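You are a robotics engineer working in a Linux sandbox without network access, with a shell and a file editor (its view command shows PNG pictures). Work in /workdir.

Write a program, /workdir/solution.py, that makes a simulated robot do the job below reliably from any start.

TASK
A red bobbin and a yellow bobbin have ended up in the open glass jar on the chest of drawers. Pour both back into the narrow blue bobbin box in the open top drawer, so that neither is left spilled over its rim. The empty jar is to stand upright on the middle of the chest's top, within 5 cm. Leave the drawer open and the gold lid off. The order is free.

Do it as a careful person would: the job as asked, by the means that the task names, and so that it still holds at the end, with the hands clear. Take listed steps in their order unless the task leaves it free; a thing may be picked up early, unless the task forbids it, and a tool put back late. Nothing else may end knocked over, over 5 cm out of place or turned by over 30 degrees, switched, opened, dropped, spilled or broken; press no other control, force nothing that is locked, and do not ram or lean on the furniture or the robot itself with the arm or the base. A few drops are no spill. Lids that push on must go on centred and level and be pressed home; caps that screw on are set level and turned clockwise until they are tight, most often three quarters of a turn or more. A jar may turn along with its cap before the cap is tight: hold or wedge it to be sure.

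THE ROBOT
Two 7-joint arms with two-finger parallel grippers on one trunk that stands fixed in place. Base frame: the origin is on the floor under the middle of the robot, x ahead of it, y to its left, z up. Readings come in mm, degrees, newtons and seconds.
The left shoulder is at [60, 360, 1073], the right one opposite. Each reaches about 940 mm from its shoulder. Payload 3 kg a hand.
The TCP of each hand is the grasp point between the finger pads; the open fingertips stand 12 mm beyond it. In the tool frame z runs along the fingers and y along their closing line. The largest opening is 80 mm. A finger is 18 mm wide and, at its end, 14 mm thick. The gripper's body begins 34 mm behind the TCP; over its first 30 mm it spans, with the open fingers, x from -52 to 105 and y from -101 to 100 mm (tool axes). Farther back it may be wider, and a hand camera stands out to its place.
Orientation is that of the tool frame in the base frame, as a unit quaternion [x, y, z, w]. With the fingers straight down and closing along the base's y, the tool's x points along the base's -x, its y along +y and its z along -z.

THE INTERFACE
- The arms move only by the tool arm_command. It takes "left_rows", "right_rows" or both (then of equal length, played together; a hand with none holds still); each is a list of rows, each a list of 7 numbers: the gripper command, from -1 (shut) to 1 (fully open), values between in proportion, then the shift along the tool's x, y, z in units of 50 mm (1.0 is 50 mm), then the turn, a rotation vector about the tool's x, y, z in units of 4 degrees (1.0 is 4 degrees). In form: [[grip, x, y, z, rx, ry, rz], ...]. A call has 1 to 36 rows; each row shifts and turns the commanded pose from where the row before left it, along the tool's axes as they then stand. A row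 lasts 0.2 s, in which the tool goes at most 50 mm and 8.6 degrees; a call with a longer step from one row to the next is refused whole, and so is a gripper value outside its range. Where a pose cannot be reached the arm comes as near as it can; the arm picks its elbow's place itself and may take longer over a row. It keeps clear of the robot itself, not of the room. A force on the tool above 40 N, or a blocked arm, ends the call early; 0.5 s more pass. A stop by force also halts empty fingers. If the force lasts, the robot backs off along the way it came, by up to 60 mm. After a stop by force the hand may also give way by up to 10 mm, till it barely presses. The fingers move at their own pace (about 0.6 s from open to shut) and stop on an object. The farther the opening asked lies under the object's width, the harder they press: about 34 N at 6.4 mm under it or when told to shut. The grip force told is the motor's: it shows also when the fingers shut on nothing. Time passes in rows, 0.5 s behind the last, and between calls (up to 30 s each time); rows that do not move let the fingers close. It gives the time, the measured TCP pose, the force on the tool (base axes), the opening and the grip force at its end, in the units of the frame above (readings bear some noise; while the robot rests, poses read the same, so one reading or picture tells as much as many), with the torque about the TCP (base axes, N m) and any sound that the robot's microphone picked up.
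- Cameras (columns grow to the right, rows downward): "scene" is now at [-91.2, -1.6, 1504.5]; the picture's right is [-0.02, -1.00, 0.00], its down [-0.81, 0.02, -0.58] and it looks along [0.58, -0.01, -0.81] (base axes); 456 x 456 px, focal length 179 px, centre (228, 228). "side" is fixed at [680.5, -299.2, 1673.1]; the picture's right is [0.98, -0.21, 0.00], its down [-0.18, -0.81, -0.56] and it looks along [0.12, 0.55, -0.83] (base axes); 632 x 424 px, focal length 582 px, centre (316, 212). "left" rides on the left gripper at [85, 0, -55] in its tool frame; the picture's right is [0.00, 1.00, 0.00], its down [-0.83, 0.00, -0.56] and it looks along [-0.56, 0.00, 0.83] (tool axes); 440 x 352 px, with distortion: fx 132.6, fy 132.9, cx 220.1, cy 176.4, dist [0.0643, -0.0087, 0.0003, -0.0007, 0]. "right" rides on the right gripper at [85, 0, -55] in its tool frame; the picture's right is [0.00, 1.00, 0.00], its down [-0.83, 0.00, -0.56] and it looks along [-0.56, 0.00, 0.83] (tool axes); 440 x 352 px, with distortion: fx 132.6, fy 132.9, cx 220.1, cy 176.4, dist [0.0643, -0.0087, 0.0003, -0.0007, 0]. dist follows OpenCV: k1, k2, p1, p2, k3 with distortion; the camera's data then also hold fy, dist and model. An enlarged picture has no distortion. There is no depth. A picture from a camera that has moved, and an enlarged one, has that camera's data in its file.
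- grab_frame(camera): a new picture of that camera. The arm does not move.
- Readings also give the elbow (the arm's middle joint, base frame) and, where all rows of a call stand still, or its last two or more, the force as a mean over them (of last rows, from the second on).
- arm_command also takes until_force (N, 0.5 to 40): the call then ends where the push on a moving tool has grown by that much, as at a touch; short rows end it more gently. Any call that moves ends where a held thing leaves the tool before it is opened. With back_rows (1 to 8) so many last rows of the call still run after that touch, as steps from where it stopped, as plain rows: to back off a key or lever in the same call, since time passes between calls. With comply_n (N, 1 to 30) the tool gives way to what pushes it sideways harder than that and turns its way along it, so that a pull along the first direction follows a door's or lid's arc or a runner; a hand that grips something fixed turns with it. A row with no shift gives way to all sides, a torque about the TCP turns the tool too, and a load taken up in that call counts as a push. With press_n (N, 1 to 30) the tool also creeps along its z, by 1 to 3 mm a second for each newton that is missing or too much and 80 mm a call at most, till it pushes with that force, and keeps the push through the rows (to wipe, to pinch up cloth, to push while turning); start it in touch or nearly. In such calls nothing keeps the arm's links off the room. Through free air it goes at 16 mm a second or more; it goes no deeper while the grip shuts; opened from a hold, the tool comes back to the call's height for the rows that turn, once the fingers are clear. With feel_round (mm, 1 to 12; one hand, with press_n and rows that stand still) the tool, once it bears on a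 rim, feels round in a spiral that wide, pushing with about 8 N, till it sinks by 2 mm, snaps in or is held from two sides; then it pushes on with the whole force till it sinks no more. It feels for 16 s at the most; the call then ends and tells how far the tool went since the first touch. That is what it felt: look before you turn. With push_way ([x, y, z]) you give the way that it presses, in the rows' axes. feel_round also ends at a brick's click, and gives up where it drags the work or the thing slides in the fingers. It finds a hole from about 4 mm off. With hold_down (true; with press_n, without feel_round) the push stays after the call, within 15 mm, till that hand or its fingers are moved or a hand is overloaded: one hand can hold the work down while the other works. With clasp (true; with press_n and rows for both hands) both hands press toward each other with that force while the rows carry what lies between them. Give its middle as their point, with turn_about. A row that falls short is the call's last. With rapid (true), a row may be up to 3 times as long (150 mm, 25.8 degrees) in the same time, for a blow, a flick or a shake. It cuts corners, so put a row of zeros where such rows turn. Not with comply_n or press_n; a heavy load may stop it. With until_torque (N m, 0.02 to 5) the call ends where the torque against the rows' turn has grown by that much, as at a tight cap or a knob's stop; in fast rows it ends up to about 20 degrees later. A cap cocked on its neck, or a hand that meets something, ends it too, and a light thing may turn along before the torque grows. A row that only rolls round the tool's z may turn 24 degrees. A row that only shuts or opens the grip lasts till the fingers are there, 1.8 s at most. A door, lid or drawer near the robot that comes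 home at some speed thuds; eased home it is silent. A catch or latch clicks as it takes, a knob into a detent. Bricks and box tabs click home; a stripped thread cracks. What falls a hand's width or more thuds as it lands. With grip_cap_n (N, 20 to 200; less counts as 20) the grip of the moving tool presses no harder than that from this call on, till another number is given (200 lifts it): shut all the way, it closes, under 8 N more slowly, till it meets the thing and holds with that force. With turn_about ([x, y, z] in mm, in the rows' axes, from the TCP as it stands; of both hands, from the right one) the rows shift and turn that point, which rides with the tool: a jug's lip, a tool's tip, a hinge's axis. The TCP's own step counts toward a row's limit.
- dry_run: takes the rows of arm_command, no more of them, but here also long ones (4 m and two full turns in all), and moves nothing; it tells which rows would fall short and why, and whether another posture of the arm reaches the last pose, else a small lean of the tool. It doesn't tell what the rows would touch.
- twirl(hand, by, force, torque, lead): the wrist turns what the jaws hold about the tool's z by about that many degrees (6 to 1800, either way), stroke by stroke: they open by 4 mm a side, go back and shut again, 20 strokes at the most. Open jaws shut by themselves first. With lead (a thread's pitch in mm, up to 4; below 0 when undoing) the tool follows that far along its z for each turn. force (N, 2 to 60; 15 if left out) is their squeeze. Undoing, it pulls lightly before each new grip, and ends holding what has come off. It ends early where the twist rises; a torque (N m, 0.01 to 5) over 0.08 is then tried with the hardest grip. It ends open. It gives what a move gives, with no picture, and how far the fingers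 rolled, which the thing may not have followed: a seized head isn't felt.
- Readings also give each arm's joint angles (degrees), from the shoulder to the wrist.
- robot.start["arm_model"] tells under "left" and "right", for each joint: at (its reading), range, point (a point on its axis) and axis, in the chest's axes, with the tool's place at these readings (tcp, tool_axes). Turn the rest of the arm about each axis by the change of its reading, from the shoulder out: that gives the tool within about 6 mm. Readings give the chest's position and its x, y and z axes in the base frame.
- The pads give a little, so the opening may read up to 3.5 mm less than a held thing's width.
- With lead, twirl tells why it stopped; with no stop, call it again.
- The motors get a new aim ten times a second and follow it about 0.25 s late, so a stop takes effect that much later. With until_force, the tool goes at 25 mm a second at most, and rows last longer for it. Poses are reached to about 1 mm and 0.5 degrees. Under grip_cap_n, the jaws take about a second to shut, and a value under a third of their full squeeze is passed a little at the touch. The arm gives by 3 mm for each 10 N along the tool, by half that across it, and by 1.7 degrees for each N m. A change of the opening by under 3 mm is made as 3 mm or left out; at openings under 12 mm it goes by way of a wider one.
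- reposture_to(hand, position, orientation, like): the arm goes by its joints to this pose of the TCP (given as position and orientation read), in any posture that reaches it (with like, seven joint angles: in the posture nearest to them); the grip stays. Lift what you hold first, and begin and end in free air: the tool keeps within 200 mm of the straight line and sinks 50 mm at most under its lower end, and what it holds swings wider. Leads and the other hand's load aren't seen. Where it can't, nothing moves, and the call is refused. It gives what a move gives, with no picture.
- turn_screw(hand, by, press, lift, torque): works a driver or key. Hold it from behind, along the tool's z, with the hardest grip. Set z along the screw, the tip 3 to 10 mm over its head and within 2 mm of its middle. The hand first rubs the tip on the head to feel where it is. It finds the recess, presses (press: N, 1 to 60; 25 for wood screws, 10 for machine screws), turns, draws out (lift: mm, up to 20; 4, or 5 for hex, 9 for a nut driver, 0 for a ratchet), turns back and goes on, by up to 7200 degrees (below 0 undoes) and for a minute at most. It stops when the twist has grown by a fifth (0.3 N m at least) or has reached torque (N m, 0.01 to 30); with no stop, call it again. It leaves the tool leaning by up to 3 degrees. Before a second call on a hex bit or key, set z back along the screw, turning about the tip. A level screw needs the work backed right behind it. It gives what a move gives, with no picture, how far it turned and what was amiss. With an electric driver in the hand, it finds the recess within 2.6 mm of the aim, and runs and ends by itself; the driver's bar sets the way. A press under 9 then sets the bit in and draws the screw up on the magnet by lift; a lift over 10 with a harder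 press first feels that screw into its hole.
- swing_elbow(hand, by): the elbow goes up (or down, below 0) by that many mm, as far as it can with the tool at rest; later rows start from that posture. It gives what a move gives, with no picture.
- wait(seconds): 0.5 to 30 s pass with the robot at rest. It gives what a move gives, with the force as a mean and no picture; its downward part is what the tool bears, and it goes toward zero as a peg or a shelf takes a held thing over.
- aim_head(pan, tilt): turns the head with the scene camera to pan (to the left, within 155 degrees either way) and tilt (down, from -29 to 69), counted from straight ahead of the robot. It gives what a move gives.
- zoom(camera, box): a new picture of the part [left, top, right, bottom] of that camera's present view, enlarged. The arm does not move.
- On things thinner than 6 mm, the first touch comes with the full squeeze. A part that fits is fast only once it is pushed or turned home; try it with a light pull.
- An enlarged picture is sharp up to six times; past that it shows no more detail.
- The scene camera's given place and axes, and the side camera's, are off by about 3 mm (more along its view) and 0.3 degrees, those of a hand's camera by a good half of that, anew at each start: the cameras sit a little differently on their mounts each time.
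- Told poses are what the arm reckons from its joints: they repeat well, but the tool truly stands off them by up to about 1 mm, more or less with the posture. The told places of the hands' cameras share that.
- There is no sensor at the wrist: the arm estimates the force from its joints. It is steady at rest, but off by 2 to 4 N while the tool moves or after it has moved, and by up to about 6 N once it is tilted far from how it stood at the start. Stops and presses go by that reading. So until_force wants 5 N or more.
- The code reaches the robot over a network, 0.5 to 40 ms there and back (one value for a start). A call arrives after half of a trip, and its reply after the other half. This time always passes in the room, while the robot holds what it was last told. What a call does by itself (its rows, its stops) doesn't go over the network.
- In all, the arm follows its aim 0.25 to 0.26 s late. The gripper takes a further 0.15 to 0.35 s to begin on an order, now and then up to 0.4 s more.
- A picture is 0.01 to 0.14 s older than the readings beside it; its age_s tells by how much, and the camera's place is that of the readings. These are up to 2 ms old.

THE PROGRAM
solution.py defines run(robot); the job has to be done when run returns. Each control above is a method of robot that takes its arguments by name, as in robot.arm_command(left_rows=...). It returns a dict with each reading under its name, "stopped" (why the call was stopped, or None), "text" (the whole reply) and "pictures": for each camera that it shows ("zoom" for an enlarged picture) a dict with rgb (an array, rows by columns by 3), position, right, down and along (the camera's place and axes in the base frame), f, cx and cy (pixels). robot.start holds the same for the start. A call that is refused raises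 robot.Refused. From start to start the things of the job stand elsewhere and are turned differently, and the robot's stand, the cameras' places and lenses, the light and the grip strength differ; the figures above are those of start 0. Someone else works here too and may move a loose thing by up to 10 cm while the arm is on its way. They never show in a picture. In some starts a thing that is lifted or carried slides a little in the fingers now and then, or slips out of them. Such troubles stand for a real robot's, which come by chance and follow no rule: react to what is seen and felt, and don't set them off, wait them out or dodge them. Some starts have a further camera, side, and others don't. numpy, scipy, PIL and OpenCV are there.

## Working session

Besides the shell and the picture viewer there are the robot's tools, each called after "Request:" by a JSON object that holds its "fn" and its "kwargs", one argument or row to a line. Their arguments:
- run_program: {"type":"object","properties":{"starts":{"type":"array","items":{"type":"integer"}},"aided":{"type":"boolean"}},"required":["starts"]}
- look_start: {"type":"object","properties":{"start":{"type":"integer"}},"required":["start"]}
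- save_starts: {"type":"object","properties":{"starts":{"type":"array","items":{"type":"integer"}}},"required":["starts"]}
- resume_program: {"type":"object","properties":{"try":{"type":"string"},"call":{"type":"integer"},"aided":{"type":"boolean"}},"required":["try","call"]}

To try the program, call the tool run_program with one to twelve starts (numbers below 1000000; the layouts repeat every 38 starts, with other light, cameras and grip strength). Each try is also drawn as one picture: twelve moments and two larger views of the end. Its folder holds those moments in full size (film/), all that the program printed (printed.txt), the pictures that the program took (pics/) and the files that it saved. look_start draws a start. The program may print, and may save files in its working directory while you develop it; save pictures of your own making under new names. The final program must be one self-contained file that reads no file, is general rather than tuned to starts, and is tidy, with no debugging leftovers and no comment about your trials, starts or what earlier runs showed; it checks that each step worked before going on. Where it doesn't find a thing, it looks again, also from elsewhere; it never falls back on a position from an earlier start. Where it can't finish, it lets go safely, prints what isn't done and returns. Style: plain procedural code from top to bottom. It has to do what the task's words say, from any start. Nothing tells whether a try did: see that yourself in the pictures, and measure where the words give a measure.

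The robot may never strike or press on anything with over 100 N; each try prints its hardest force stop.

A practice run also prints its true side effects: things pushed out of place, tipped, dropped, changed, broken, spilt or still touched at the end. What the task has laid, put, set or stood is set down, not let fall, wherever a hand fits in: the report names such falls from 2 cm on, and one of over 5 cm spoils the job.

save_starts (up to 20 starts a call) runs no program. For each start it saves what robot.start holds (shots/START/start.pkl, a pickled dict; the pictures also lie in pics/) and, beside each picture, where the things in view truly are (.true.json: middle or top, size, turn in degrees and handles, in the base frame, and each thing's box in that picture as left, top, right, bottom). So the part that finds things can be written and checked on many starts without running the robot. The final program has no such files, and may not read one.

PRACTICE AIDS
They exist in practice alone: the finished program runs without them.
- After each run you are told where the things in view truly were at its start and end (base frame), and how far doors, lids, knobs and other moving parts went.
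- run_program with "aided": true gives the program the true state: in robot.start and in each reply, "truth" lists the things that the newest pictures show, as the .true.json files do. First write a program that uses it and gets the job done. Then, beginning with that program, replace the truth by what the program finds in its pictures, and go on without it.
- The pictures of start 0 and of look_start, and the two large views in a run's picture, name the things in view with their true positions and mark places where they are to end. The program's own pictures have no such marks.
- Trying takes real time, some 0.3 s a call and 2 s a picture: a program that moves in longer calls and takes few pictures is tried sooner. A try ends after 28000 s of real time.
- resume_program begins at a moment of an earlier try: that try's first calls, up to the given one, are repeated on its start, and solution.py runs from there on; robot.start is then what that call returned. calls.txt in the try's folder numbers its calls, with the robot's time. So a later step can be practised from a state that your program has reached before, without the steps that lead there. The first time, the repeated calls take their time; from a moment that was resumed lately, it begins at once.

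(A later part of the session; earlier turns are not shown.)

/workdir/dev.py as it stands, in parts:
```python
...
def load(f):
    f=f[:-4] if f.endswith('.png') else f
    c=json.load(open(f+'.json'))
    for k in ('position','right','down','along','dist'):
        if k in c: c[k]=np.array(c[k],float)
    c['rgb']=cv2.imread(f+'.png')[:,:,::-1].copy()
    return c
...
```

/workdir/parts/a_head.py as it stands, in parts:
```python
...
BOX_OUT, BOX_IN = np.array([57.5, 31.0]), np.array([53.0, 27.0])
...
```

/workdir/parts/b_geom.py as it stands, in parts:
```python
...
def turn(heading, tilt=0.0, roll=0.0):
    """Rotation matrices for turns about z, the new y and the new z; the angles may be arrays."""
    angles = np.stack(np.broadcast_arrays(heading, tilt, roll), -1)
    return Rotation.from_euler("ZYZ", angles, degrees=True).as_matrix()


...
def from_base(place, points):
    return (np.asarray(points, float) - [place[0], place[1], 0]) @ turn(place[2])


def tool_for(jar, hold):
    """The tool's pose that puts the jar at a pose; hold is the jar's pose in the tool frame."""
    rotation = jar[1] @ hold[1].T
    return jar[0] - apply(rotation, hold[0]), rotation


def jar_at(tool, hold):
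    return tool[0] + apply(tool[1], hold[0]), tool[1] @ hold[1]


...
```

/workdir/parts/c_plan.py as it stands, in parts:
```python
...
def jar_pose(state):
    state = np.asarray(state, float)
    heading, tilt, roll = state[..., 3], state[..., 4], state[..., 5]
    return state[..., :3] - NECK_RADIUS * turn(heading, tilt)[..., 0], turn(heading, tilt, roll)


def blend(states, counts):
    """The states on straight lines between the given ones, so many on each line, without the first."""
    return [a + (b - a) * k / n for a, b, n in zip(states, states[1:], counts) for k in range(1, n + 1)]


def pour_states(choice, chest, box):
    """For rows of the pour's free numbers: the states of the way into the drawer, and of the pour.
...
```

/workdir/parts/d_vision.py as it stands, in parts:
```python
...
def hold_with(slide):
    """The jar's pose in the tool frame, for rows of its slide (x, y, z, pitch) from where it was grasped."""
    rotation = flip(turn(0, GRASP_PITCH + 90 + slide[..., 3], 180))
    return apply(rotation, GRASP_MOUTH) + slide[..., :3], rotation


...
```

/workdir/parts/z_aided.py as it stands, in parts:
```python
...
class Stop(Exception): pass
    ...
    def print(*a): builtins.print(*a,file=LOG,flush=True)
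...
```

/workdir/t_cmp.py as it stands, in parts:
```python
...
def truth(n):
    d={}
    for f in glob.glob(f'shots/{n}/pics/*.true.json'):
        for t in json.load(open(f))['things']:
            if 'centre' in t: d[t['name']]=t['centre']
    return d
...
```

Request:
{"fn": "run_program", "kwargs": {
  "starts": [66,77,31,83,84,85,86,87,88,89,90,91]
}}

```text
start 66: the program ran to its end; ended at 110 s after 48 calls; force stops 0; side effects: none; picture: runs/018_start66/film.png
truly, at the start (base frame, mm): button jar middle [640.0, 200.0, 896.0], turned -90.0 degrees; bobbin box top [443.0, 470.0, 638.0], turned 25.0 degrees; cloth chest top top [798.0, 320.0, 850.0], turned -90.0 degrees; thread bobbin middle [640.0, 213.0, 860.0], turned -90.0 degrees; bobbin box middle [443.0, 470.0, 643.0], turned 25.0 degrees; thread bobbin middle [640.0, 187.0, 860.0], turned -90.0 degrees; jar lid middle [740.0, 80.0, 857.0], turned -90.0 degrees
truly, at the end (base frame, mm): button jar middle [797.0, 319.0, 896.0], turned -90.0 degrees; bobbin box top [443.0, 470.0, 638.0], turned 25.0 degrees; cloth chest top top [798.0, 320.0, 850.0], turned -90.0 degrees; thread bobbin middle [454.0, 478.0, 650.0], turned 177.0 degrees; bobbin box middle [443.0, 470.0, 643.0], turned 25.0 degrees; thread bobbin middle [472.0, 466.0, 649.0], turned 149.0 degrees; top cloth chest drawer middle [423.0, 320.0, 684.0], slid to 310.0 (shut 0.0, open 313.0)
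truly, parts that move: top cloth chest drawer slides from 0 (shut) to 313 (open) mm: 310 at the start, 310 to 310 on the way, 310 at the end; middle cloth chest drawer slides from 0 (shut) to 313 (open) mm: 0 at the start, 0 to 0 on the way, 0 at the end

start 77: the program ran to its end; ended at 112 s after 48 calls; force stops 0; side effects: none; picture: runs/018_start77/film.png
truly, at the start (base frame, mm): button jar middle [750.0, 77.0, 896.0], turned -90.0 degrees; bobbin box top [552.0, 359.0, 638.0], turned -158.0 degrees; cloth chest top top [848.0, 270.0, 850.0], turned -90.0 degrees; thread bobbin middle [750.0, 90.0, 860.0], turned -90.0 degrees; bobbin box middle [552.0, 359.0, 643.0], turned -158.0 degrees; thread bobbin middle [750.0, 64.0, 860.0], turned -90.0 degrees
truly, at the end (base frame, mm): button jar middle [849.0, 266.0, 896.0], turned -90.0 degrees; bobbin box top [552.0, 359.0, 638.0], turned -158.0 degrees; cloth chest top top [848.0, 270.0, 850.0], turned -90.0 degrees; thread bobbin middle [511.0, 356.0, 649.0], turned 33.0 degrees; bobbin box middle [552.0, 359.0, 643.0], turned -158.0 degrees; thread bobbin middle [517.0, 340.0, 649.0], turned 173.0 degrees; top cloth chest drawer middle [473.0, 270.0, 684.0], slid to 310.0 (shut 0.0, open 313.0)
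truly, parts that move: top cloth chest drawer slides from 0 (shut) to 313 (open) mm: 310 at the start, 310 to 310 on the way, 310 at the end; middle cloth chest drawer slides from 0 (shut) to 313 (open) mm: 0 at the start, 0 to 0 on the way, 0 at the end

start 31: the program ran to its end; ended at 108 s after 48 calls; force stops 0; side effects: none; picture: runs/018_start31/film.png
truly, at the start (base frame, mm): button jar middle [700.0, 150.0, 896.0], turned -90.0 degrees; bobbin box top [552.0, 303.0, 638.0], turned 126.0 degrees; cloth chest top top [848.0, 270.0, 850.0], turned -90.0 degrees; thread bobbin middle [700.0, 163.0, 860.0], turned -90.0 degrees; bobbin box middle [552.0, 303.0, 643.0], turned 126.0 degrees; thread bobbin middle [700.0, 137.0, 860.0], turned -90.0 degrees
truly, at the end (base frame, mm): button jar middle [850.0, 268.0, 896.0], turned -90.0 degrees; bobbin box top [552.0, 303.0, 638.0], turned 126.0 degrees; cloth chest top top [848.0, 270.0, 850.0], turned -90.0 degrees; thread bobbin middle [522.0, 324.0, 650.0], turned 152.0 degrees; bobbin box middle [552.0, 303.0, 643.0], turned 126.0 degrees; thread bobbin middle [548.0, 338.0, 645.0], turned 115.0 degrees; top cloth chest drawer middle [473.0, 270.0, 684.0], slid to 310.0 (shut 0.0, open 313.0); jar lid middle [800.0, 30.0, 857.0], turned -90.0 degrees
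truly, parts that move: top cloth chest drawer slides from 0 (shut) to 313 (open) mm: 310 at the start, 310 to 310 on the way, 310 at the end; middle cloth chest drawer slides from 0 (shut) to 313 (open) mm: 0 at the start, 0 to 0 on the way, 0 at the end

start 83: the program ran to its end; ended at 236 s after 140 calls; force stops 0; side effects: button jar tipped; button jar was dropped, not set down; picture: runs/018_start83/film.png
truly, at the start (base frame, mm): button jar middle [743.0, 150.0, 896.0], turned -90.0 degrees; bobbin box top [609.0, 290.0, 638.0], turned 161.0 degrees; cloth chest top top [898.0, 270.0, 850.0], turned -90.0 degrees; thread bobbin middle [743.0, 163.0, 860.0], turned -90.0 degrees; bobbin box middle [609.0, 290.0, 643.0], turned 161.0 degrees; thread bobbin middle [743.0, 137.0, 860.0], turned -90.0 degrees
truly, at the end (base frame, mm): button jar middle [701.0, 46.0, 671.0], turned 157.0 degrees; bobbin box top [609.0, 290.0, 638.0], turned 161.0 degrees; cloth chest top top [898.0, 270.0, 850.0], turned -90.0 degrees; thread bobbin middle [457.0, 277.0, 641.0], turned -145.0 degrees; bobbin box middle [609.0, 290.0, 643.0], turned 161.0 degrees; thread bobbin middle [441.0, 249.0, 641.0], turned -153.0 degrees; top cloth chest drawer middle [522.0, 270.0, 684.0], slid to 310.2 (shut 0.0, open 313.0); jar lid middle [843.0, 30.0, 857.0], turned -90.0 degrees
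truly, parts that move: top cloth chest drawer slides from 0 (shut) to 313 (open) mm: 310 at the start, 310 to 310.2 on the way, 310.2 at the end
Setback: stopped in row 14 (left hand): the held thing left the tool; the commanded pose is now the measured one
Setback: no upright jar is seen on the chest
Setback: no upright jar is seen on the chest
Setback: no upright jar is seen on the chest
Setback: no upright jar is seen on the chest
Setback: no upright jar is seen on the chest
Not done: 0 of the two bobbins seen lying in the box.
Not done: the jar doesn't stand on the middle of the top.

start 84: the program ran to its end; ended at 105 s after 49 calls; force stops 0; side effects: none; picture: runs/018_start84/film.png
truly, at the start (base frame, mm): button jar middle [618.0, 150.0, 896.0], turned -90.0 degrees; bobbin box top [502.0, 377.0, 638.0], turned 117.0 degrees; cloth chest top top [798.0, 270.0, 850.0], turned -90.0 degrees; thread bobbin middle [618.0, 163.0, 860.0], turned -90.0 degrees; bobbin box middle [502.0, 377.0, 643.0], turned 117.0 degrees; thread bobbin middle [618.0, 137.0, 860.0], turned -90.0 degrees; jar lid middle [718.0, 30.0, 857.0], turned -90.0 degrees; top cloth chest drawer middle [422.0, 270.0, 684.0], slid to 310.0 (shut 0.0, open 313.0)
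truly, at the end (base frame, mm): button jar middle [802.0, 273.0, 896.0], turned -90.0 degrees; bobbin box top [502.0, 377.0, 638.0], turned 117.0 degrees; cloth chest top top [798.0, 270.0, 850.0], turned -90.0 degrees; thread bobbin middle [500.0, 379.0, 650.0], turned -173.0 degrees; bobbin box middle [502.0, 377.0, 643.0], turned 117.0 degrees; thread bobbin middle [473.0, 403.0, 645.0], turned 8.0 degrees; top cloth chest drawer middle [422.0, 270.0, 684.0], slid to 310.0 (shut 0.0, open 313.0); jar lid middle [718.0, 30.0, 857.0], turned -90.0 degrees
truly, parts that move: top cloth chest drawer slides from 0 (shut) to 313 (open) mm: 310 at the start, 310 to 310 on the way, 310 at the end; middle cloth chest drawer slides from 0 (shut) to 313 (open) mm: 0 at the start, 0 to 0 on the way, 0 at the end

start 85: the program ran to its end; ended at 106 s after 50 calls; force stops 0; side effects: none; picture: runs/018_start85/film.png
truly, at the start (base frame, mm): button jar middle [717.0, 150.0, 896.0], turned -90.0 degrees; bobbin box top [535.0, 333.0, 638.0], turned 62.0 degrees; cloth chest top top [848.0, 270.0, 850.0], turned -90.0 degrees; thread bobbin middle [717.0, 163.0, 860.0], turned -90.0 degrees; bobbin box middle [535.0, 333.0, 643.0], turned 62.0 degrees; thread bobbin middle [717.0, 137.0, 860.0], turned -90.0 degrees; jar lid middle [817.0, 30.0, 857.0], turned -90.0 degrees
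truly, at the end (base frame, mm): button jar middle [850.0, 269.0, 896.0], turned -90.0 degrees; bobbin box top [535.0, 333.0, 638.0], turned 62.0 degrees; cloth chest top top [848.0, 270.0, 850.0], turned -90.0 degrees; thread bobbin middle [524.0, 320.0, 645.0], turned 54.0 degrees; bobbin box middle [535.0, 333.0, 643.0], turned 62.0 degrees; thread bobbin middle [527.0, 352.0, 645.0], turned -33.0 degrees; top cloth chest drawer middle [472.0, 270.0, 684.0], slid to 310.0 (shut 0.0, open 313.0); jar lid middle [817.0, 30.0, 857.0], turned -90.0 degrees
truly, parts that move: top cloth chest drawer slides from 0 (shut) to 313 (open) mm: 310 at the start, 310 to 310 on the way, 310 at the end; middle cloth chest drawer slides from 0 (shut) to 313 (open) mm: 0 at the start, 0 to 0 on the way, 0 at the end

start 86: the program ran to its end; ended at 160 s after 100 calls; force stops 0; side effects: none; picture: runs/018_start86/film.png
truly, at the start (base frame, mm): button jar middle [809.0, 150.0, 896.0], turned -90.0 degrees; bobbin box top [716.0, 319.0, 638.0], turned 1.0 degrees; cloth chest top top [948.0, 270.0, 850.0], turned -90.0 degrees; thread bobbin middle [809.0, 163.0, 860.0], turned -90.0 degrees; bobbin box middle [716.0, 319.0, 643.0], turned 1.0 degrees; thread bobbin middle [809.0, 137.0, 860.0], turned -90.0 degrees
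truly, at the end (base frame, mm): button jar middle [953.0, 270.0, 896.0], turned -90.0 degrees; bobbin box top [716.0, 319.0, 638.0], turned 1.0 degrees; cloth chest top top [948.0, 270.0, 850.0], turned -90.0 degrees; thread bobbin middle [760.0, 336.0, 645.0], turned -99.0 degrees; bobbin box middle [716.0, 319.0, 643.0], turned 1.0 degrees; thread bobbin middle [743.0, 361.0, 646.0], turned 5.0 degrees; jar lid middle [909.0, 30.0, 857.0], turned -90.0 degrees; top cloth chest drawer middle [573.0, 270.0, 684.0], slid to 310.0 (shut 0.0, open 313.0)
truly, parts that move: top cloth chest drawer slides from 0 (shut) to 313 (open) mm: 310 at the start, 310 to 310 on the way, 310 at the end; middle cloth chest drawer slides from 0 (shut) to 313 (open) mm: 0 at the start, 0 to 0 on the way, 0 at the end
Setback: there is no room for the fingers
Setback: there is no room for the fingers
Setback: there is no room for the fingers
Setback: there is no room for the fingers
Setback: there is no room for the fingers
Setback: there is no room for the fingers
Setback: there is no room for the fingers
Setback: there is no room for the fingers
Not done: 0 of the two bobbins seen lying in the box.

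start 87: the program ran to its end; ended at 108 s after 48 calls; force stops 0; side effects: none; picture: runs/018_start87/film.png
truly, at the start (base frame, mm): button jar middle [700.0, 112.0, 896.0], turned -90.0 degrees; bobbin box top [467.0, 373.0, 638.0], turned -64.0 degrees; cloth chest top top [798.0, 270.0, 850.0], turned -90.0 degrees; thread bobbin middle [700.0, 125.0, 860.0], turned -90.0 degrees; bobbin box middle [467.0, 373.0, 643.0], turned -64.0 degrees; thread bobbin middle [700.0, 99.0, 860.0], turned -90.0 degrees; jar lid middle [800.0, -8.0, 857.0], turned -90.0 degrees; top cloth chest drawer middle [423.0, 270.0, 684.0], slid to 310.0 (shut 0.0, open 313.0)
truly, at the end (base frame, mm): button jar middle [798.0, 277.0, 896.0], turned -92.0 degrees; bobbin box top [467.0, 373.0, 638.0], turned -64.0 degrees; cloth chest top top [798.0, 270.0, 850.0], turned -90.0 degrees; thread bobbin middle [449.0, 384.0, 645.0], turned 16.0 degrees; bobbin box middle [467.0, 373.0, 643.0], turned -64.0 degrees; thread bobbin middle [466.0, 374.0, 645.0], turned 66.0 degrees; top cloth chest drawer middle [423.0, 270.0, 684.0], slid to 310.0 (shut 0.0, open 313.0)
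truly, parts that move: top cloth chest drawer slides from 0 (shut) to 313 (open) mm: 310 at the start, 310 to 310 on the way, 310 at the end; middle cloth chest drawer slides from 0 (shut) to 313 (open) mm: 0 at the start, 0 to 0 on the way, 0 at the end

start 88: the program ran to its end; ended at 109 s after 50 calls; force stops 0; side effects: none; picture: runs/018_start88/film.png
truly, at the start (base frame, mm): button jar middle [619.0, 200.0, 896.0], turned -90.0 degrees; bobbin box top [463.0, 430.0, 638.0], turned 64.0 degrees; cloth chest top top [798.0, 320.0, 850.0], turned -90.0 degrees; thread bobbin middle [619.0, 213.0, 860.0], turned -90.0 degrees; bobbin box middle [463.0, 430.0, 643.0], turned 64.0 degrees; thread bobbin middle [619.0, 187.0, 860.0], turned -90.0 degrees; jar lid middle [719.0, 80.0, 857.0], turned -90.0 degrees
truly, at the end (base frame, mm): button jar middle [799.0, 319.0, 896.0], turned -90.0 degrees; bobbin box top [463.0, 430.0, 638.0], turned 64.0 degrees; cloth chest top top [798.0, 320.0, 850.0], turned -90.0 degrees; thread bobbin middle [470.0, 425.0, 645.0], turned 5.0 degrees; bobbin box middle [463.0, 430.0, 643.0], turned 64.0 degrees; thread bobbin middle [451.0, 418.0, 649.0], turned 24.0 degrees; top cloth chest drawer middle [423.0, 320.0, 684.0], slid to 310.0 (shut 0.0, open 313.0); jar lid middle [719.0, 80.0, 857.0], turned -90.0 degrees
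truly, parts that move: top cloth chest drawer slides from 0 (shut) to 313 (open) mm: 310 at the start, 310 to 310 on the way, 310 at the end; middle cloth chest drawer slides from 0 (shut) to 313 (open) mm: 0 at the start, 0 to 0 on the way, 0 at the end

start 89: the program ran to its end; ended at 104 s after 48 calls; force stops 0; side effects: none; picture: runs/018_start89/film.png
truly, at the start (base frame, mm): button jar middle [750.0, 69.0, 896.0], turned -90.0 degrees; bobbin box top [500.0, 309.0, 638.0], turned -120.0 degrees; cloth chest top top [848.0, 270.0, 850.0], turned -90.0 degrees; thread bobbin middle [750.0, 82.0, 860.0], turned -90.0 degrees; bobbin box middle [500.0, 309.0, 643.0], turned -120.0 degrees; thread bobbin middle [750.0, 56.0, 860.0], turned -90.0 degrees; jar lid middle [850.0, -51.0, 857.0], turned -90.0 degrees
truly, at the end (base frame, mm): button jar middle [852.0, 273.0, 896.0], turned -90.0 degrees; bobbin box top [500.0, 309.0, 638.0], turned -120.0 degrees; cloth chest top top [848.0, 270.0, 850.0], turned -90.0 degrees; thread bobbin middle [502.0, 318.0, 645.0], turned -22.0 degrees; bobbin box middle [500.0, 309.0, 643.0], turned -120.0 degrees; thread bobbin middle [484.0, 309.0, 649.0], turned -20.0 degrees; top cloth chest drawer middle [473.0, 270.0, 684.0], slid to 310.0 (shut 0.0, open 313.0)
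truly, parts that move: top cloth chest drawer slides from 0 (shut) to 313 (open) mm: 310 at the start, 310 to 310 on the way, 310 at the end; middle cloth chest drawer slides from 0 (shut) to 313 (open) mm: 0 at the start, 0 to 0 on the way, 0 at the end

start 90: the program ran to its end; ended at 133 s after 60 calls; force stops 0; side effects: none; picture: runs/018_start90/film.png
truly, at the start (base frame, mm): button jar middle [700.0, 120.0, 896.0], turned -90.0 degrees; bobbin box top [470.0, 436.0, 638.0], turned -53.0 degrees; cloth chest top top [798.0, 270.0, 850.0], turned -90.0 degrees; thread bobbin middle [700.0, 133.0, 860.0], turned -90.0 degrees; bobbin box middle [470.0, 436.0, 643.0], turned -53.0 degrees; thread bobbin middle [700.0, 107.0, 860.0], turned -90.0 degrees; second window handle middle [344.0, 779.0, 1424.0], turned to 0.0 degrees (shut 0.0, open 90.0)
truly, at the end (base frame, mm): button jar middle [797.0, 265.0, 896.0], turned -90.0 degrees; bobbin box top [470.0, 436.0, 638.0], turned -53.0 degrees; cloth chest top top [798.0, 270.0, 850.0], turned -90.0 degrees; thread bobbin middle [477.0, 400.0, 645.0], turned 57.0 degrees; bobbin box middle [470.0, 436.0, 643.0], turned -53.0 degrees; thread bobbin middle [478.0, 420.0, 645.0], turned -75.0 degrees; top cloth chest drawer middle [423.0, 270.0, 684.0], slid to 310.0 (shut 0.0, open 313.0)
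truly, parts that move: second window handle turns from 0 (shut) to 90 (open) degrees: 0 at the start, 0 to 0 on the way, 0 at the end; top cloth chest drawer slides from 0 (shut) to 313 (open) mm: 310 at the start, 310 to 310 on the way, 310 at the end; middle cloth chest drawer slides from 0 (shut) to 313 (open) mm: 0 at the start, 0 to 0 on the way, 0 at the end

start 91: the program ran to its end; ended at 109 s after 49 calls; force stops 0; side effects: none; picture: runs/018_start91/film.png
truly, at the start (base frame, mm): button jar middle [700.0, 64.0, 896.0], turned -90.0 degrees; bobbin box top [496.0, 360.0, 638.0], turned -89.0 degrees; cloth chest top top [798.0, 270.0, 850.0], turned -90.0 degrees; thread bobbin middle [700.0, 77.0, 860.0], turned -90.0 degrees; bobbin box middle [496.0, 360.0, 643.0], turned -89.0 degrees; thread bobbin middle [700.0, 51.0, 860.0], turned -90.0 degrees; jar lid middle [800.0, -56.0, 857.0], turned -90.0 degrees
truly, at the end (base frame, mm): button jar middle [800.0, 273.0, 896.0], turned -92.0 degrees; bobbin box top [496.0, 360.0, 638.0], turned -89.0 degrees; cloth chest top top [798.0, 270.0, 850.0], turned -90.0 degrees; thread bobbin middle [510.0, 334.0, 650.0], turned -94.0 degrees; bobbin box middle [496.0, 360.0, 643.0], turned -89.0 degrees; thread bobbin middle [513.0, 392.0, 649.0], turned -176.0 degrees; top cloth chest drawer middle [422.0, 270.0, 684.0], slid to 310.0 (shut 0.0, open 313.0)
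truly, parts that move: top cloth chest drawer slides from 0 (shut) to 313 (open) mm: 310 at the start, 310 to 310 on the way, 310 at the end; middle cloth chest drawer slides from 0 (shut) to 313 (open) mm: 0 at the start, 0 to 0 on the way, 0 at the end
```

```bash
cd /workdir; f(){ cut -c1-200 runs/$1/log.txt | sed 's/array//g; s/ None//' | awk "NR>=$2 && NR<=$3" | sed -E 's/\[ *[-0-9.]+( +[-0-9.]+){6} *\]//'; }; f 018_start83 13 22; echo; f 018_start86 3 5;  f 018_start86 16 56; echo; grep -c . runs/018_start90/log.txt; grep -E "warm_spots|find_slide" runs/018_start90/log.txt
```

```text
find_jar (([745. , 151.1]), 0.68) 0.3s
    36.9 [740.6 149.  904.4]  [3.4, 5.6, 3.3] 79.9 []
    38.8 [740.5 148.9 904.3]  [3.5, 5.6, 3.4] 71.4 []
find_slide (([-1.9,  0. ,  1.3,  0. ]), 0.67) 0.1s
    43.4 stopped in row 14 (left hand): the held thing left the tool; the commanded pose is now the measured one [672.  252.8 985.6]  [0.0, 1.8, 2.0] 21.5 ['
    45.6 [672.2 252.4 985.3]  [-0.6, 1.3, 3.0] 0.0 []
    48.0 [ 560.   300.5 1149.9]  [0.3, -0.2, -0.5] 0.0 []
find_chest (([898.6, 269.4,   0.1]), 0.49) 0.2s
find_box (([609.6, 291.2, -19.2]), 0.57) 0.7s
plan_pour (([159.9,   0.8,  20.3,  14.4,  -4.6,  29.6,   1.7, 646.2,   9.5,  18.3,  75. ,   0.6]), ([21.5, 20. ,  5. ]), ([22.5, 67.4, 82.7, 16.5])) 44.6s

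find_chest (([952. , 268.8,  -0.1]), 0.44) 0.1s
find_box (([718.8, 320.5,   1.2]), 0.6) 0.5s
plan_pour (([ 59.9, -30.8, -67.6, -39.2, -16.9,   0.4, -16.9, 656.4,   0.1,  19.8,  -0.5,   0.9]), ([20.9, 17.9,  5. ]), ([17. , 51.4, 51.4, 19. ])) 117.6s
find_slide (([-0.9,  0. ,  1.1,  0.5]), 0.7) 0.7s
    45.0 [666.4 259.5 963.2]  [-1.1, -2.3, -1.0] 71.4 []
    46.4 [666.  259.4 963.2]  [-0.1, -2.8, -1.3] 71.4 []
    47.9 [666.2 259.4 962.9]  [0.0, -0.1, -2.2] 71.4 []
    49.3 [665.9 259.7 963. ]  [-1.0, 0.1, -3.1] 71.4 []
    50.7 [665.9 259.8 962.5]  [0.5, 0.4, -2.5] 71.4 []
    51.6 [657.7 262.3 963.4]  [-1.0, -0.2, -2.7] 71.4 []
find_slide (([-4.7, -0.2, -0.2,  0.5]), 0.73) 0.6s
find_box (([717. , 317.2,   1.1]), 0.72) 0.4s
plan_pour (([ 58.1, -29.2, -69.8, -39.5, -16.7,   2.3, -16.7, 661.2,   0.1,  21.2,  11.9,   0.9]), ([20.4, 18.2,  5. ]), ([17. , 52.1, 52. , 19. ])) 9.2s
    58.5 [652.7 272.8 715.2]  [-0.6, 0.0, -4.9] 71.4 []
find_slide (([-6.4,  0.2, -0.4,  6.5]), 0.72) 0.3s
find_box (([715.8, 317.8,   1.2]), 0.57) 0.2s
plan_pour (([ 64.3, -35.6, -67. , -35.6, -17. ,   7.4, -17. , 670.2,   0.1,  19.4,  11.3,   0.9]), ([20.5, 15.9,  5. ]), ([17.1, 49.3, 49.3, 23.6])) 8.8s
    64.1 [667.3 277.7 708. ]  [-0.9, 1.0, -2.3] 71.4 []
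    70.6 [719.5 299.5 714.5]  [-1.8, 1.4, -5.7] 71.4 []
    72.7 [719.  299.2 716.2]  [-1.9, 1.2, -4.2] 71.4 []
    75.4 [722.6 306.1 734.2]  [-0.1, 0.5, -3.8] 71.4 []
    77.5 [721.9 305.1 735.7]  [-2.1, 1.1, -5.6] 71.4 []
    81.0 [659.9 273.1 722.6]  [-1.4, -0.3, -1.0] 71.4 []
find_slide (([-6.2,  0.2,  0. ,  7. ]), 0.72) 0.4s
warm_spots [(([666.7, 289. , 700.6]), 0.14)] 0.0s
    84.8 [671.8 264.  962. ]  [-1.9, -0.6, -2.7] 71.4 []
    86.2 [672.1 264.5 962.2]  [-0.3, 0.2, -3.3] 71.4 []
    87.6 [672.1 264.4 962.5]  [-0.1, -1.3, -1.1] 71.4 []
    89.0 [672.1 264.8 961.5]  [-1.2, 0.6, -2.2] 71.4 []
    90.4 [672.1 264.4 962.3]  [-0.1, 0.2, -2.2] 71.4 []
    92.7 [667.4 259.7 988.6]  [0.2, -1.6, -0.7] 71.4 []
find_slide (([-7.5, -0.6,  0.6, 13.5]), 0.76) 0.4s
    95.3 [949.1 265.8 951. ]  [1.1, 1.5, -1.5] 71.4 []
find_slide (([-7.3, -0.2,  0. , 12. ]), 0.73) 0.3s
    96.5 [949.4 268.  924.4]  [-0.6, 1.1, -3.3] 71.4 []
find_slide (([-7.5, -0.4, -0.2, 12.5]), 0.74) 0.1s
    100.6 [949.6 267.7 910.2]  [0.8, 1.3, -0.6] 80.0 []
    103.3 [859.2 215.1 989.3]  [0.7, 1.6, 0.8] 80.0 []
find_jar (([952.4, 269.1]), 0.38) 0.1s
    106.4 [ 748.9  320.2 1020.4]  [-0.5, -1.4, -0.6] 80.0 []
find_box (([716.5, 320.1,   1.1]), 0.56) 0.0s
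warm_spots [(([760.2, 337. , 651. ]), 0.83), (([740.1, 341.6, 651. ]), 0.08)] 0.0s
    110.4 [ 748.9  320.2 1020.2]  [-0.5, -1.3, -1.0] 80.0 []
    112.1 [ 559.5  299.8 1150.6]  [-0.1, -1.0, 1.2] 80.0 []

63
find_slide (array([-43.1,   0. ,   4.7,  -0.5]), 0.67) 0.4s
find_slide (array([-2.1, -0.8,  2.6,  0.5]), 0.68) 0.3s
find_slide (array([-5.6,  0. ,  2.6,  5.5]), 0.7) 0.3s
find_slide (array([-6.2, -0.2,  2.1,  7.5]), 0.7) 0.1s
find_slide (array([-1.9, -0.4,  1.1, 12.5]), 0.72) 0.1s
warm_spots [(array([434. , 430.7, 717.1]), 0.11)] 0.0s
find_slide (array([-2.1, -1.3,  1.1, 10. ]), 0.71) 0.2s
find_slide (array([-1.5, -0.6,  1.9, 11.5]), 0.72) 0.3s
find_slide (array([-1.3, -0.4,  1.1, 10.5]), 0.73) 0.1s
warm_spots [(array([478.9, 399.2, 651. ]), 0.85), (array([479.5, 419.8, 651. ]), 0.79)] 0.0s
```

View /workdir/runs/018_start83/film.png

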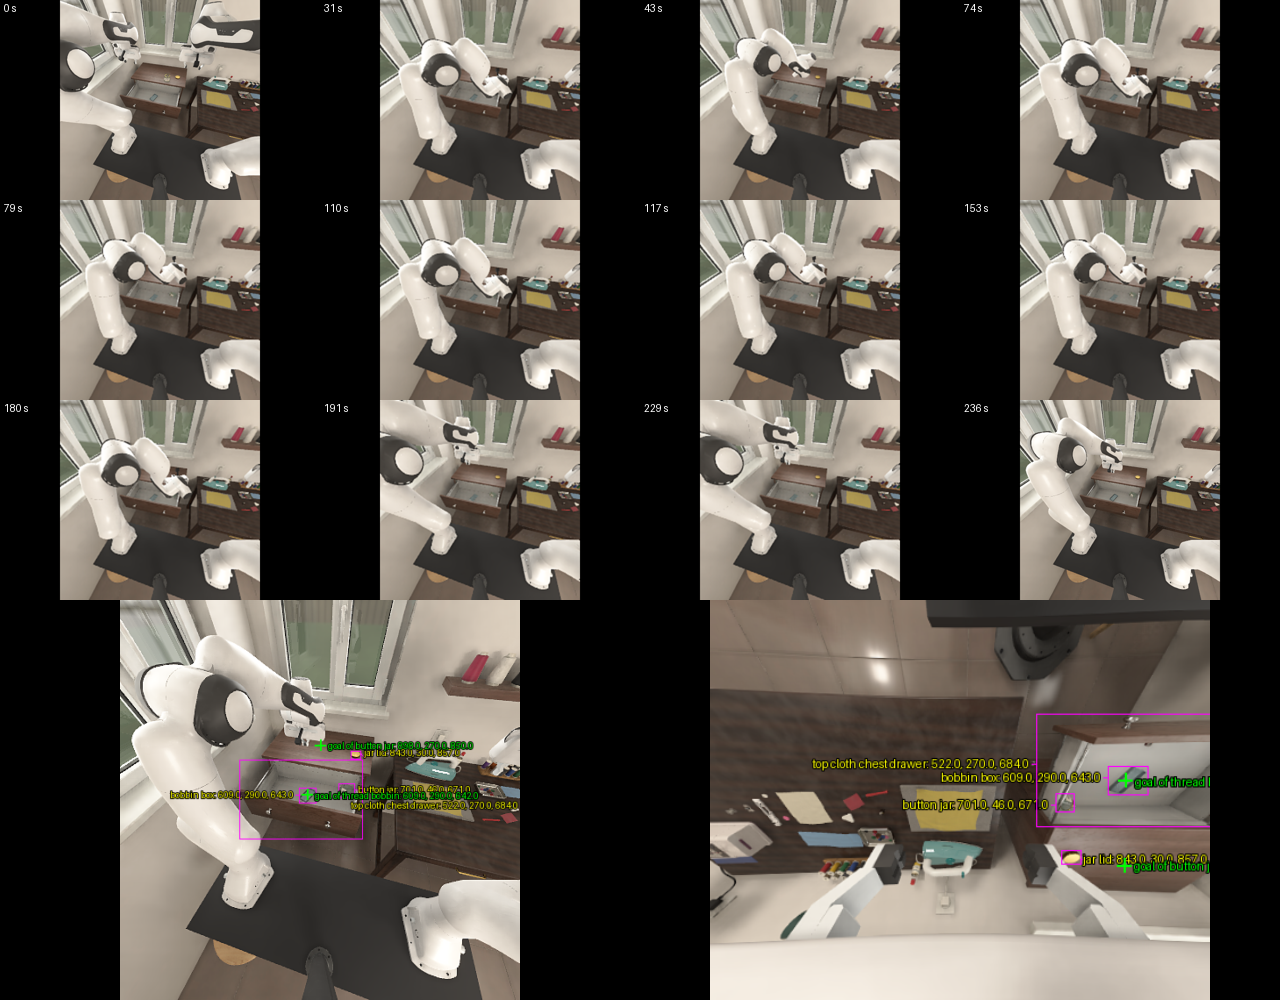

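```bash
cd /workdir; nproc; cat t_env.py; cat t_p2.py; python3 -c "import mujoco" ; python3 -c "import pybullet"
```

```text
2
import numpy as np,pickle,glob,json,re,time
from scipy.ndimage import map_coordinates
exec(''.join(open(f'parts/{p}.py').read() for p in ('a_head','b_geom','c_plan','d_vision','e_move')))
from dev import load,truth
np.set_printoptions(precision=2,suppress=True,linewidth=200)
def named(T): return {x['name']+('_t' if 'top' in x else ''):x for x in T}
def data(pat,names=None):
    for f in sorted(glob.glob(f'runs/{pat}_start*/data.pkl')):
        for d in pickle.load(open(f,'rb')):
            if names is None or d['name'] in names: d['run']=f.split('/')[1];d['t']=named(d['truth']);yield d
def wrap(a): return (a+90)%180-90
from t_env import *
import sys,multiprocessing as mp
def one(s):
    st=pickle.load(open(f'shots/{s}/start.pkl','rb'));arm=arm_model(st);t=truth(s);hold=hold_with(np.zeros(4))
    chest=np.r_[t['cloth chest top_t']['top'][:2],0];box=np.r_[t['bobbin box']['centre'][:2],t['bobbin box']['yaw']]
    t0=time.time();x=plan_pour(arm,hold,chest,box);g=pour_gaps(x[None],arm,hold,chest,box).ravel()
    return s,x,re.sub(' +',' ',f"{s} rel {wrap(x[0]-box[2]):.0f} {x[:-1].round().astype(int)} {x[-1]:.1f} gaps {g.round()} land {np.ravel(landing(x[None],box)).round()} {time.time()-t0:.0f}s")
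if __name__=='__main__':
    with mp.Pool(2) as P:
        R=P.map(one,list(map(int,sys.argv[1:])) or range(38))
    for r in R: print(r[2])
    pickle.dump({r[0]:r[1] for r in R},open('v/plans.pkl','wb'))Traceback (most recent call last):
  File "<string>", line 1, in <module>
    import pybullet
ModuleNotFoundError: No module named 'pybullet'
```

```bash
cd /workdir; OMP_NUM_THREADS=1 timeout 570 python3 t_p2.py | cut -d' ' -f1-30
```

```text
0 rel -30 [ 63 -40 -61 -6 14 -17 2 654 3 19 12] 0.8 gaps [14. 11. 5.] land [17. 68. 58. 17.] 20s
1 rel -31 [171 32 31 -8 9 -39 10 649 8 17 67] 0.7 gaps [21. 29. 5.] land [21. 71. 73. 31.] 20s
2 rel -31 [172 31 32 8 -9 39 -10 649 8 25 78] 0.5 gaps [21. 30. 5.] land [21. 71. 74. 31.] 20s
3 rel -22 [107 -18 -18 -11 3 -28 3 646 8 16 41] 0.7 gaps [22. 22. 5.] land [21. 69. 81. 18.] 21s
4 rel 22 [118 -21 -9 14 3 33 3 646 9 17 47] 0.6 gaps [22. 22. 5.] land [21. 72. 81. 19.] 21s
5 rel -26 [282 -10 -12 -11 4 -35 4 650 6 35 -2] 0.2 gaps [19. 14. 5.] land [21. 71. 72. 23.] 21s
6 rel -21 [166 4 23 12 -3 36 -6 646 9 10 82] 0.4 gaps [22. 17. 5.] land [21. 70. 90. 24.] 21s
7 rel -1 [160 5 21 -14 5 -29 -2 646 9 18 85] 0.6 gaps [22. 21. 5.] land [22. 67. 82. 17.] 21s
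8 rel -20 [ 97 -21 -19 -12 2 -29 6 646 8 19 29] 0.8 gaps [21. 25. 5.] land [21. 69. 87. 18.] 21s
9 rel 22 [ 84 -20 -20 -13 -3 -33 -3 646 9 9 0] 0.7 gaps [28. 32. 5.] land [21. 72. 81. 20.] 21s
10 rel 57 [ 58 -32 -70 -40 -17 3 -17 658 0 20 6] 0.8 gaps [21. 18. 5.] land [17. 53. 53. 19.] 20s
11 rel 20 [136 15 15 12 2 30 5 646 9 16 71] 0.9 gaps [22. 21. 5.] land [21. 69. 88. 18.] 21s
12 rel 22 [ 86 -9 -9 -15 -3 -38 -3 646 9 26 2] 0.8 gaps [21. 21. 5.] land [21. 73. 80. 23.] 21s
13 rel 21 [ 81 9 9 12 3 29 6 646 9 17 -1] 0.3 gaps [23. 26. 5.] land [21. 69. 88. 18.] 21s
14 rel -35 [ 92 -2 8 12 -13 41 -13 652 6 35 20] 0.8 gaps [13. 22. 5.] land [18. 71. 70. 29.] 21s
15 rel -10 [ 81 -20 -13 14 1 31 -3 646 10 16 20] 0.7 gaps [22. 23. 5.] land [22. 68. 86. 18.] 21s
16 rel 21 [ 63 -20 -20 -13 -3 -36 -4 646 9 9 -18] 0.7 gaps [23. 27. 5.] land [21. 71. 84. 22.] 21s
17 rel -16 [ 77 -8 -8 -14 4 -31 3 646 9 16 -4] 0.7 gaps [22. 30. 5.] land [24. 69. 87. 17.] 21s
18 rel 28 [110 -26 -15 -15 -6 -36 -8 648 9 6 48] 0.6 gaps [22. 18. 5.] land [21. 70. 74. 21.] 21s
19 rel -40 [169 -10 7 1 14 -23 15 673 0 35 96] 0.5 gaps [16. 15. 18.] land [18. 65. 65. 24.] 22s
20 rel -56 [ 90 -38 -37 23 17 0 17 651 4 9 41] 0.6 gaps [17. 13. 5.] land [17. 53. 53. 23.] 21s
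21 rel 14 [ 66 -40 -57 -42 3 -39 -10 652 4 18 16] 0.8 gaps [19. 14. 5.] land [18. 98. 95. 13.] 21s
22 rel 23 [ 66 -15 -13 -15 -3 -38 -6 646 9 19 -9] 0.9 gaps [22. 23. 5.] land [21. 73. 86. 23.] 21s
23 rel 22 [109 -18 -15 -13 -3 -38 -6 646 9 21 54] 0.7 gaps [21. 31. 5.] land [21. 71. 89. 25.] 21s
24 rel 25 [109 -23 -17 16 4 40 8 647 8 26 58] 0.6 gaps [21. 25. 5.] land [20. 71. 82. 24.] 21s
25 rel -26 [131 -3 3 -10 4 -33 4 647 9 17 68] 0.7 gaps [22. 33. 5.] land [20. 70. 71. 23.] 22s
26 rel -9 [ 67 -39 -58 42 -11 12 6 653 3 21 17] 0.7 gaps [14. 11. 5.] land [17. 96. 65. 2.] 21s
27 rel -22 [132 12 13 13 -3 37 -3 646 9 15 30] 0.6 gaps [22. 45. 5.] land [21. 72. 80. 24.] 22s
28 rel 32 [ 57 6 -2 -8 -11 -39 -11 649 8 34 -30] 0.5 gaps [21. 16. 5.] land [21. 71. 71. 32.] 21s
29 rel -19 [176 37 37 -13 2 -37 2 646 9 14 90] 0.6 gaps [22. 31. 5.] land [21. 70. 90. 24.] 21s
30 rel 22 [ 83 -19 -19 14 3 33 3 646 9 9 15] 0.6 gaps [23. 26. 5.] land [21. 72. 81. 20.] 21s
31 rel -21 [105 -19 -18 -11 2 -29 3 646 8 17 39] 0.6 gaps [22. 21. 5.] land [21. 69. 83. 17.] 21s
32 rel -54 [123 -39 -1 -21 -16 -2 -16 652 4 2 61] 0.6 gaps [16. 13. 5.] land [17. 53. 54. 19.] 21s
33 rel 14 [ 92 -37 -37 16 3 37 4 646 10 14 42] 0.6 gaps [23. 16. 5.] land [24. 71. 92. 21.] 21s
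34 rel 18 [127 12 12 13 2 30 4 646 9 16 52] 0.5 gaps [23. 21. 5.] land [21. 70. 88. 17.] 21s
35 rel 17 [ 87 -31 -30 14 1 38 1 646 9 12 26] 0.7 gaps [24. 22. 5.] land [21. 70. 95. 23.] 21s
36 rel 26 [ 85 -37 -41 16 4 39 7 647 9 16 49] 0.6 gaps [22. 17. 5.] land [20. 71. 77. 23.] 22s
37 rel -48 [110 -27 -15 15 15 -19 14 651 5 5 44] 0.6 gaps [21. 15. 5.] land [18. 56. 55. 34.] 21s
```

```bash
cd /workdir; cat > phys.py <<'E'
from t_env import *
import mujoco
def model(mu,solref,damp,rin=33.,neck=25.):
    g=[]
    prof=[(rin,89),(rin,28),(neck,12),(neck,0)]
    N=20
    for (r0,d0),(r1,d1) in zip(prof,prof[1:]):
        L=np.hypot(r1-r0,d1-d0); a=np.degrees(np.arctan2(r1-r0,d0-d1))
        for k in range(N):
            R=turn(360*k/N,a); c=turn(360*k/N)@[(r0+r1)/2,0,-(d0+d1)/2]+R[:,0]*1.5
            q=Rotation.from_matrix(R).as_quat()[[3,0,1,2]]
            g.append(f'<geom type="box" contype="2" conaffinity="0" size="0.0015 {max(r0,r1)*np.tan(np.pi/N)/1000*1.05} {L/2000}" pos="{" ".join(map(str,c/1000))}" quat="{" ".join(map(str,q))}"/>')
    g.append('<geom type="cylinder" contype="2" conaffinity="0" size="0.036 0.002" pos="0 0 -0.091"/>')
    bob=lambda n:f'<body name="{n}"><freejoint/><geom type="cylinder" size="0.01 0.0058" mass="0.003" contype="1" conaffinity="3"/></body>'
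    w=''.join(f'<geom type="box" contype="2" conaffinity="0" size="{a}" pos="{b}"/>' for a,b in (("0.0575 0.031 0.002","0 0 0.6365"),("0.0575 0.002 0.008","0 0.029 0.643"),("0.0575 0.002 0.008","0 -0.029 0.643"),("0.002 0.031 0.008","0.055 0 0.643"),("0.002 0.031 0.008","-0.055 0 0.643")))
    return mujoco.MjModel.from_xml_string(f'''<mujoco><option timestep="0.002" cone="elliptic" integrator="implicitfast"><flag multiccd="enable"/></option>
<default><geom friction="{mu} 0.002 0.00005" condim="6" solref="{solref} {damp}"/></default><worldbody>
<geom type="plane" size="1 1 1" pos="0 0 0.635" contype="2" conaffinity="0"/>{w}
<body name="jar" gravcomp="1"><freejoint/><inertial pos="0 0 0" mass="100" diaginertia="10 10 10"/>{''.join(g)}</body>{bob('a')}{bob('b')}</worldbody></mujoco>''')
def seq(states,hold,step,spin):
    """the jar's poses row by row"""
    P=[tool_for(jar_pose(s),hold) for s in states[:1]+blend(states,[int(1+np.abs(b-a)[3:].max()//10) for a,b in zip(states,states[1:])])]
    out=[]
    for a,b in zip(P,P[1:]):
        tw=Rotation.from_matrix(a[1].T@b[1]).as_rotvec(degrees=True)
        n=int(max(1,np.ceil(np.linalg.norm(b[0]-a[0])/step-.1),np.ceil(np.linalg.norm(tw)/spin-.1)))
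        for k in range(1,n+1): out.append(jar_at((a[0]+(b[0]-a[0])*k/n,a[1]@Rotation.from_rotvec(tw*k/n,degrees=True).as_matrix()),hold))
    return out+[out[-1]]*3
def standard(way_in,pour,hold,shake=5,spin=1.5):
    rows=seq([way_in[2],way_in[3]],hold,30,6)+seq([way_in[3],pour[0]],hold,12,3)
    sway=np.r_[shake*turn(pour[0][3])[:,0],0,0,0]
    for st in (pour[:-1],pour[-2:]):
        rows+=seq(st,hold,6,spin); m=st[-1]+[0,0,2,0,0,0]
        rows+=seq([st[-1],m]+[m+sway,m-sway]*3+[m],hold,35,6)
    return rows
def simulate(m,rows,rng,err=2.5):
    d=mujoco.MjData(m); off=rng.normal(0,1,3)*[err,err,1]
    rows=[rows[0]]*4+rows+[rows[-1]]*3
    t=np.arange(len(rows))*.2; T=np.arange(0,t[-1],.002)
    from scipy.spatial.transform import Slerp
    from scipy.ndimage import gaussian_filter1d as gf
    pos=gf(np.transpose([np.interp(T,t,[r[0][k]+off[k] for r in rows]) for k in range(3)])/1000,35,axis=0,mode='nearest')
    q=Slerp(t,Rotation.from_matrix([r[1] for r in rows]))(T).as_quat()
    q*=np.r_[1,np.cumprod(np.sign((q[1:]*q[:-1]).sum(1)))][:,None]
    R=Rotation.from_quat(gf(q,35,axis=0,mode='nearest')); q=R.as_quat()[:,[3,0,1,2]]
    v=np.gradient(pos,.002,axis=0); w=np.vstack([(R[:-1].inv()*R[1:]).as_rotvec()/.002,[0,0,0]])
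    R0=rows[0][1]; dn=-R0[2,:2]/np.linalg.norm(R0[2,:2]); a0=np.arctan2(dn[1],dn[0])+rng.normal(0,.1)
    for k,s in ((7,-1),(14,1)):
        a=a0+s*.5; d.qpos[k:k+3]=pos[0]+R0@np.array([22*np.cos(a),22*np.sin(a),-83+rng.uniform(0,.5)])/1000; d.qpos[k+3:k+7]=q[0]
    ex=[None,None]; M=R.as_matrix()
    for i in range(len(T)):
        d.qpos[:3]=pos[i];d.qpos[3:7]=q[i];d.qvel[:3]=v[i];d.qvel[3:6]=w[i]
        mujoco.mj_step(m,d)
        if i%10==0:
            for j,k in enumerate((7,14)):
                if ex[j] is None and (d.qpos[k:k+3]-pos[i])@M[i][:,2]>0: ex[j]=(np.degrees(np.arccos(M[i][2,2])),np.linalg.norm(d.qvel[6+6*j:9+6*j]))
    P=np.array([d.qpos[7:10],d.qpos[14:17]])*1000
    kind=['jar' if e is None else 'out' if np.any(np.abs(p[:2])>BOX_IN) else 'stack' if p[2]>653 else 'edge' if p[2]>647 else 'flat' for p,e in zip(P,ex)]
    return kind,ex,P
def local(choice,chest,box):
    way_in,pour=([s[0] for s in st] for st in pour_states(choice[None],chest,box))
    f=lambda s:np.r_[from_base(box,s[:3]),s[3]-box[2],s[4:]]
    return [f(s) for s in way_in],[f(s) for s in pour]
def places(s):
    t=truth(s);return np.r_[t['cloth chest top_t']['top'][:2],0],np.r_[t['bobbin box']['centre'][:2],t['bobbin box']['yaw']]
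HOLD=hold_with(np.zeros(4))
if __name__=='__main__':
    from collections import Counter
    PL=pickle.load(open('v/plans.pkl','rb'))
    c86=np.array([64.3,-35.6,-67.,-35.6,-17.,7.4,-17.,670.2,0.1,19.4,11.3,0.9])
    rng=np.random.default_rng(0)
    for mu,sr,dm in ((.3,.006,1),(.5,.006,1),(.7,.006,1),(.3,.006,.3),(.5,.006,.3),(.5,.015,1)):
        m=model(mu,sr,dm);t0=time.time()
        for name,ch,s in (('easy',PL[9],9),('86',c86,10)):
            rows=standard(*local(ch,*places(s)),HOLD)
            R=[simulate(m,rows,rng) for _ in range(8)]
            E=np.array([e for r in R for e in r[1] if e])
            print(mu,sr,dm,name,dict(Counter(k for r in R for k in r[0])),np.percentile(E,[10,50,90],axis=0).T.ravel() if len(E) else '',f'{time.time()-t0:.0f}s')
E
OMP_NUM_THREADS=1 timeout 560 python3 phys.py
```

```text
0.3 0.006 1 easy {'edge': 14, 'flat': 2} [143.71 144.   144.     0.28   0.46   0.52] 7s
0.3 0.006 1 86 {'flat': 6, 'edge': 9, 'stack': 1} [111.71 139.3  144.     0.3    0.43   0.51] 13s
0.5 0.006 1 easy {'flat': 8, 'edge': 8} [122.47 123.13 123.47   0.24   0.43   0.49] 3s
0.5 0.006 1 86 {'edge': 11, 'flat': 3, 'out': 1, 'jar': 1} [120.03 122.34 132.75   0.39   0.45   0.57] 7s
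0.7 0.006 1 easy {'flat': 9, 'jar': 3, 'edge': 4} [125.36 126.8  127.52   0.21   0.34   0.53] 3s
0.7 0.006 1 86 {'edge': 8, 'flat': 4, 'jar': 4} [122.95 123.89 126.5    0.39   0.5    0.6 ] 7s
0.3 0.006 0.3 easy {'flat': 11, 'edge': 5} [107.4  122.27 133.65   0.22   0.41   0.46] 5s
0.3 0.006 0.3 86 {'edge': 5, 'flat': 8, 'out': 3} [112.29 124.17 129.66   0.25   0.41   0.47] 9s
0.5 0.006 0.3 easy {'flat': 6, 'out': 2, 'edge': 8} [118.87 120.93 128.13   0.26   0.43   0.78] 4s
0.5 0.006 0.3 86 {'edge': 4, 'out': 5, 'flat': 7} [118.51 120.11 128.06   0.32   0.4    0.55] 7s
0.5 0.015 1 easy {'flat': 7, 'edge': 7, 'jar': 2} [122.53 123.47 144.     0.34   0.42   0.54] 4s
0.5 0.015 1 86 {'edge': 9, 'flat': 6, 'stack': 1} [121.71 122.8  123.94   0.35   0.42   0.54] 7s
```

```bash
cd /workdir; cat > phys2.py <<'E'
from phys import *
import multiprocessing as mp,sys
from collections import Counter
MS=None
def stats(rows,n=48,seed=0):
    global MS
    if MS is None: MS=[model(mu,.006,dm) for mu in (.42,.5,.58) for dm in (.45,.7)]
    rng=np.random.default_rng(seed)
    R=[simulate(MS[i%6],rows,rng) for i in range(n)]
    c=Counter(k for r in R for k in r[0]); E=np.array([e for r in R for e in r[1] if e])
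    return f"out {c['out']} stack {c['stack']} jar {c['jar']} tilt {np.median(E[:,0]):.0f} v {np.median(E[:,1]):.2f}"
PL=pickle.load(open('v/plans.pkl','rb'))
def one(s):
    return s,stats(standard(*local(PL[s],*places(s)),HOLD))
if __name__=='__main__':
    with mp.Pool(2) as P:
        for r in P.imap(one,[9,4,17,27,1,28,0,5,10,14,19,20,21,26,32,37]): print(*r,flush=True)
E
OMP_NUM_THREADS=1 timeout 570 python3 phys2.py
```

```text
9 out 0 stack 0 jar 14 tilt 124 v 0.41
4 out 0 stack 0 jar 4 tilt 123 v 0.42
17 out 0 stack 0 jar 2 tilt 124 v 0.45
27 out 0 stack 0 jar 4 tilt 124 v 0.42
1 out 0 stack 0 jar 14 tilt 123 v 0.45
28 out 1 stack 0 jar 10 tilt 124 v 0.42
0 out 0 stack 0 jar 7 tilt 123 v 0.46
5 out 0 stack 0 jar 13 tilt 125 v 0.45
10 out 1 stack 0 jar 2 tilt 119 v 0.44
14 out 0 stack 0 jar 6 tilt 124 v 0.41
19 out 0 stack 1 jar 3 tilt 123 v 0.45
20 out 1 stack 1 jar 14 tilt 123 v 0.43
21 out 1 stack 0 jar 6 tilt 123 v 0.46
26 out 0 stack 0 jar 6 tilt 123 v 0.44
32 out 0 stack 0 jar 6 tilt 121 v 0.43
37 out 1 stack 0 jar 4 tilt 124 v 0.43
```

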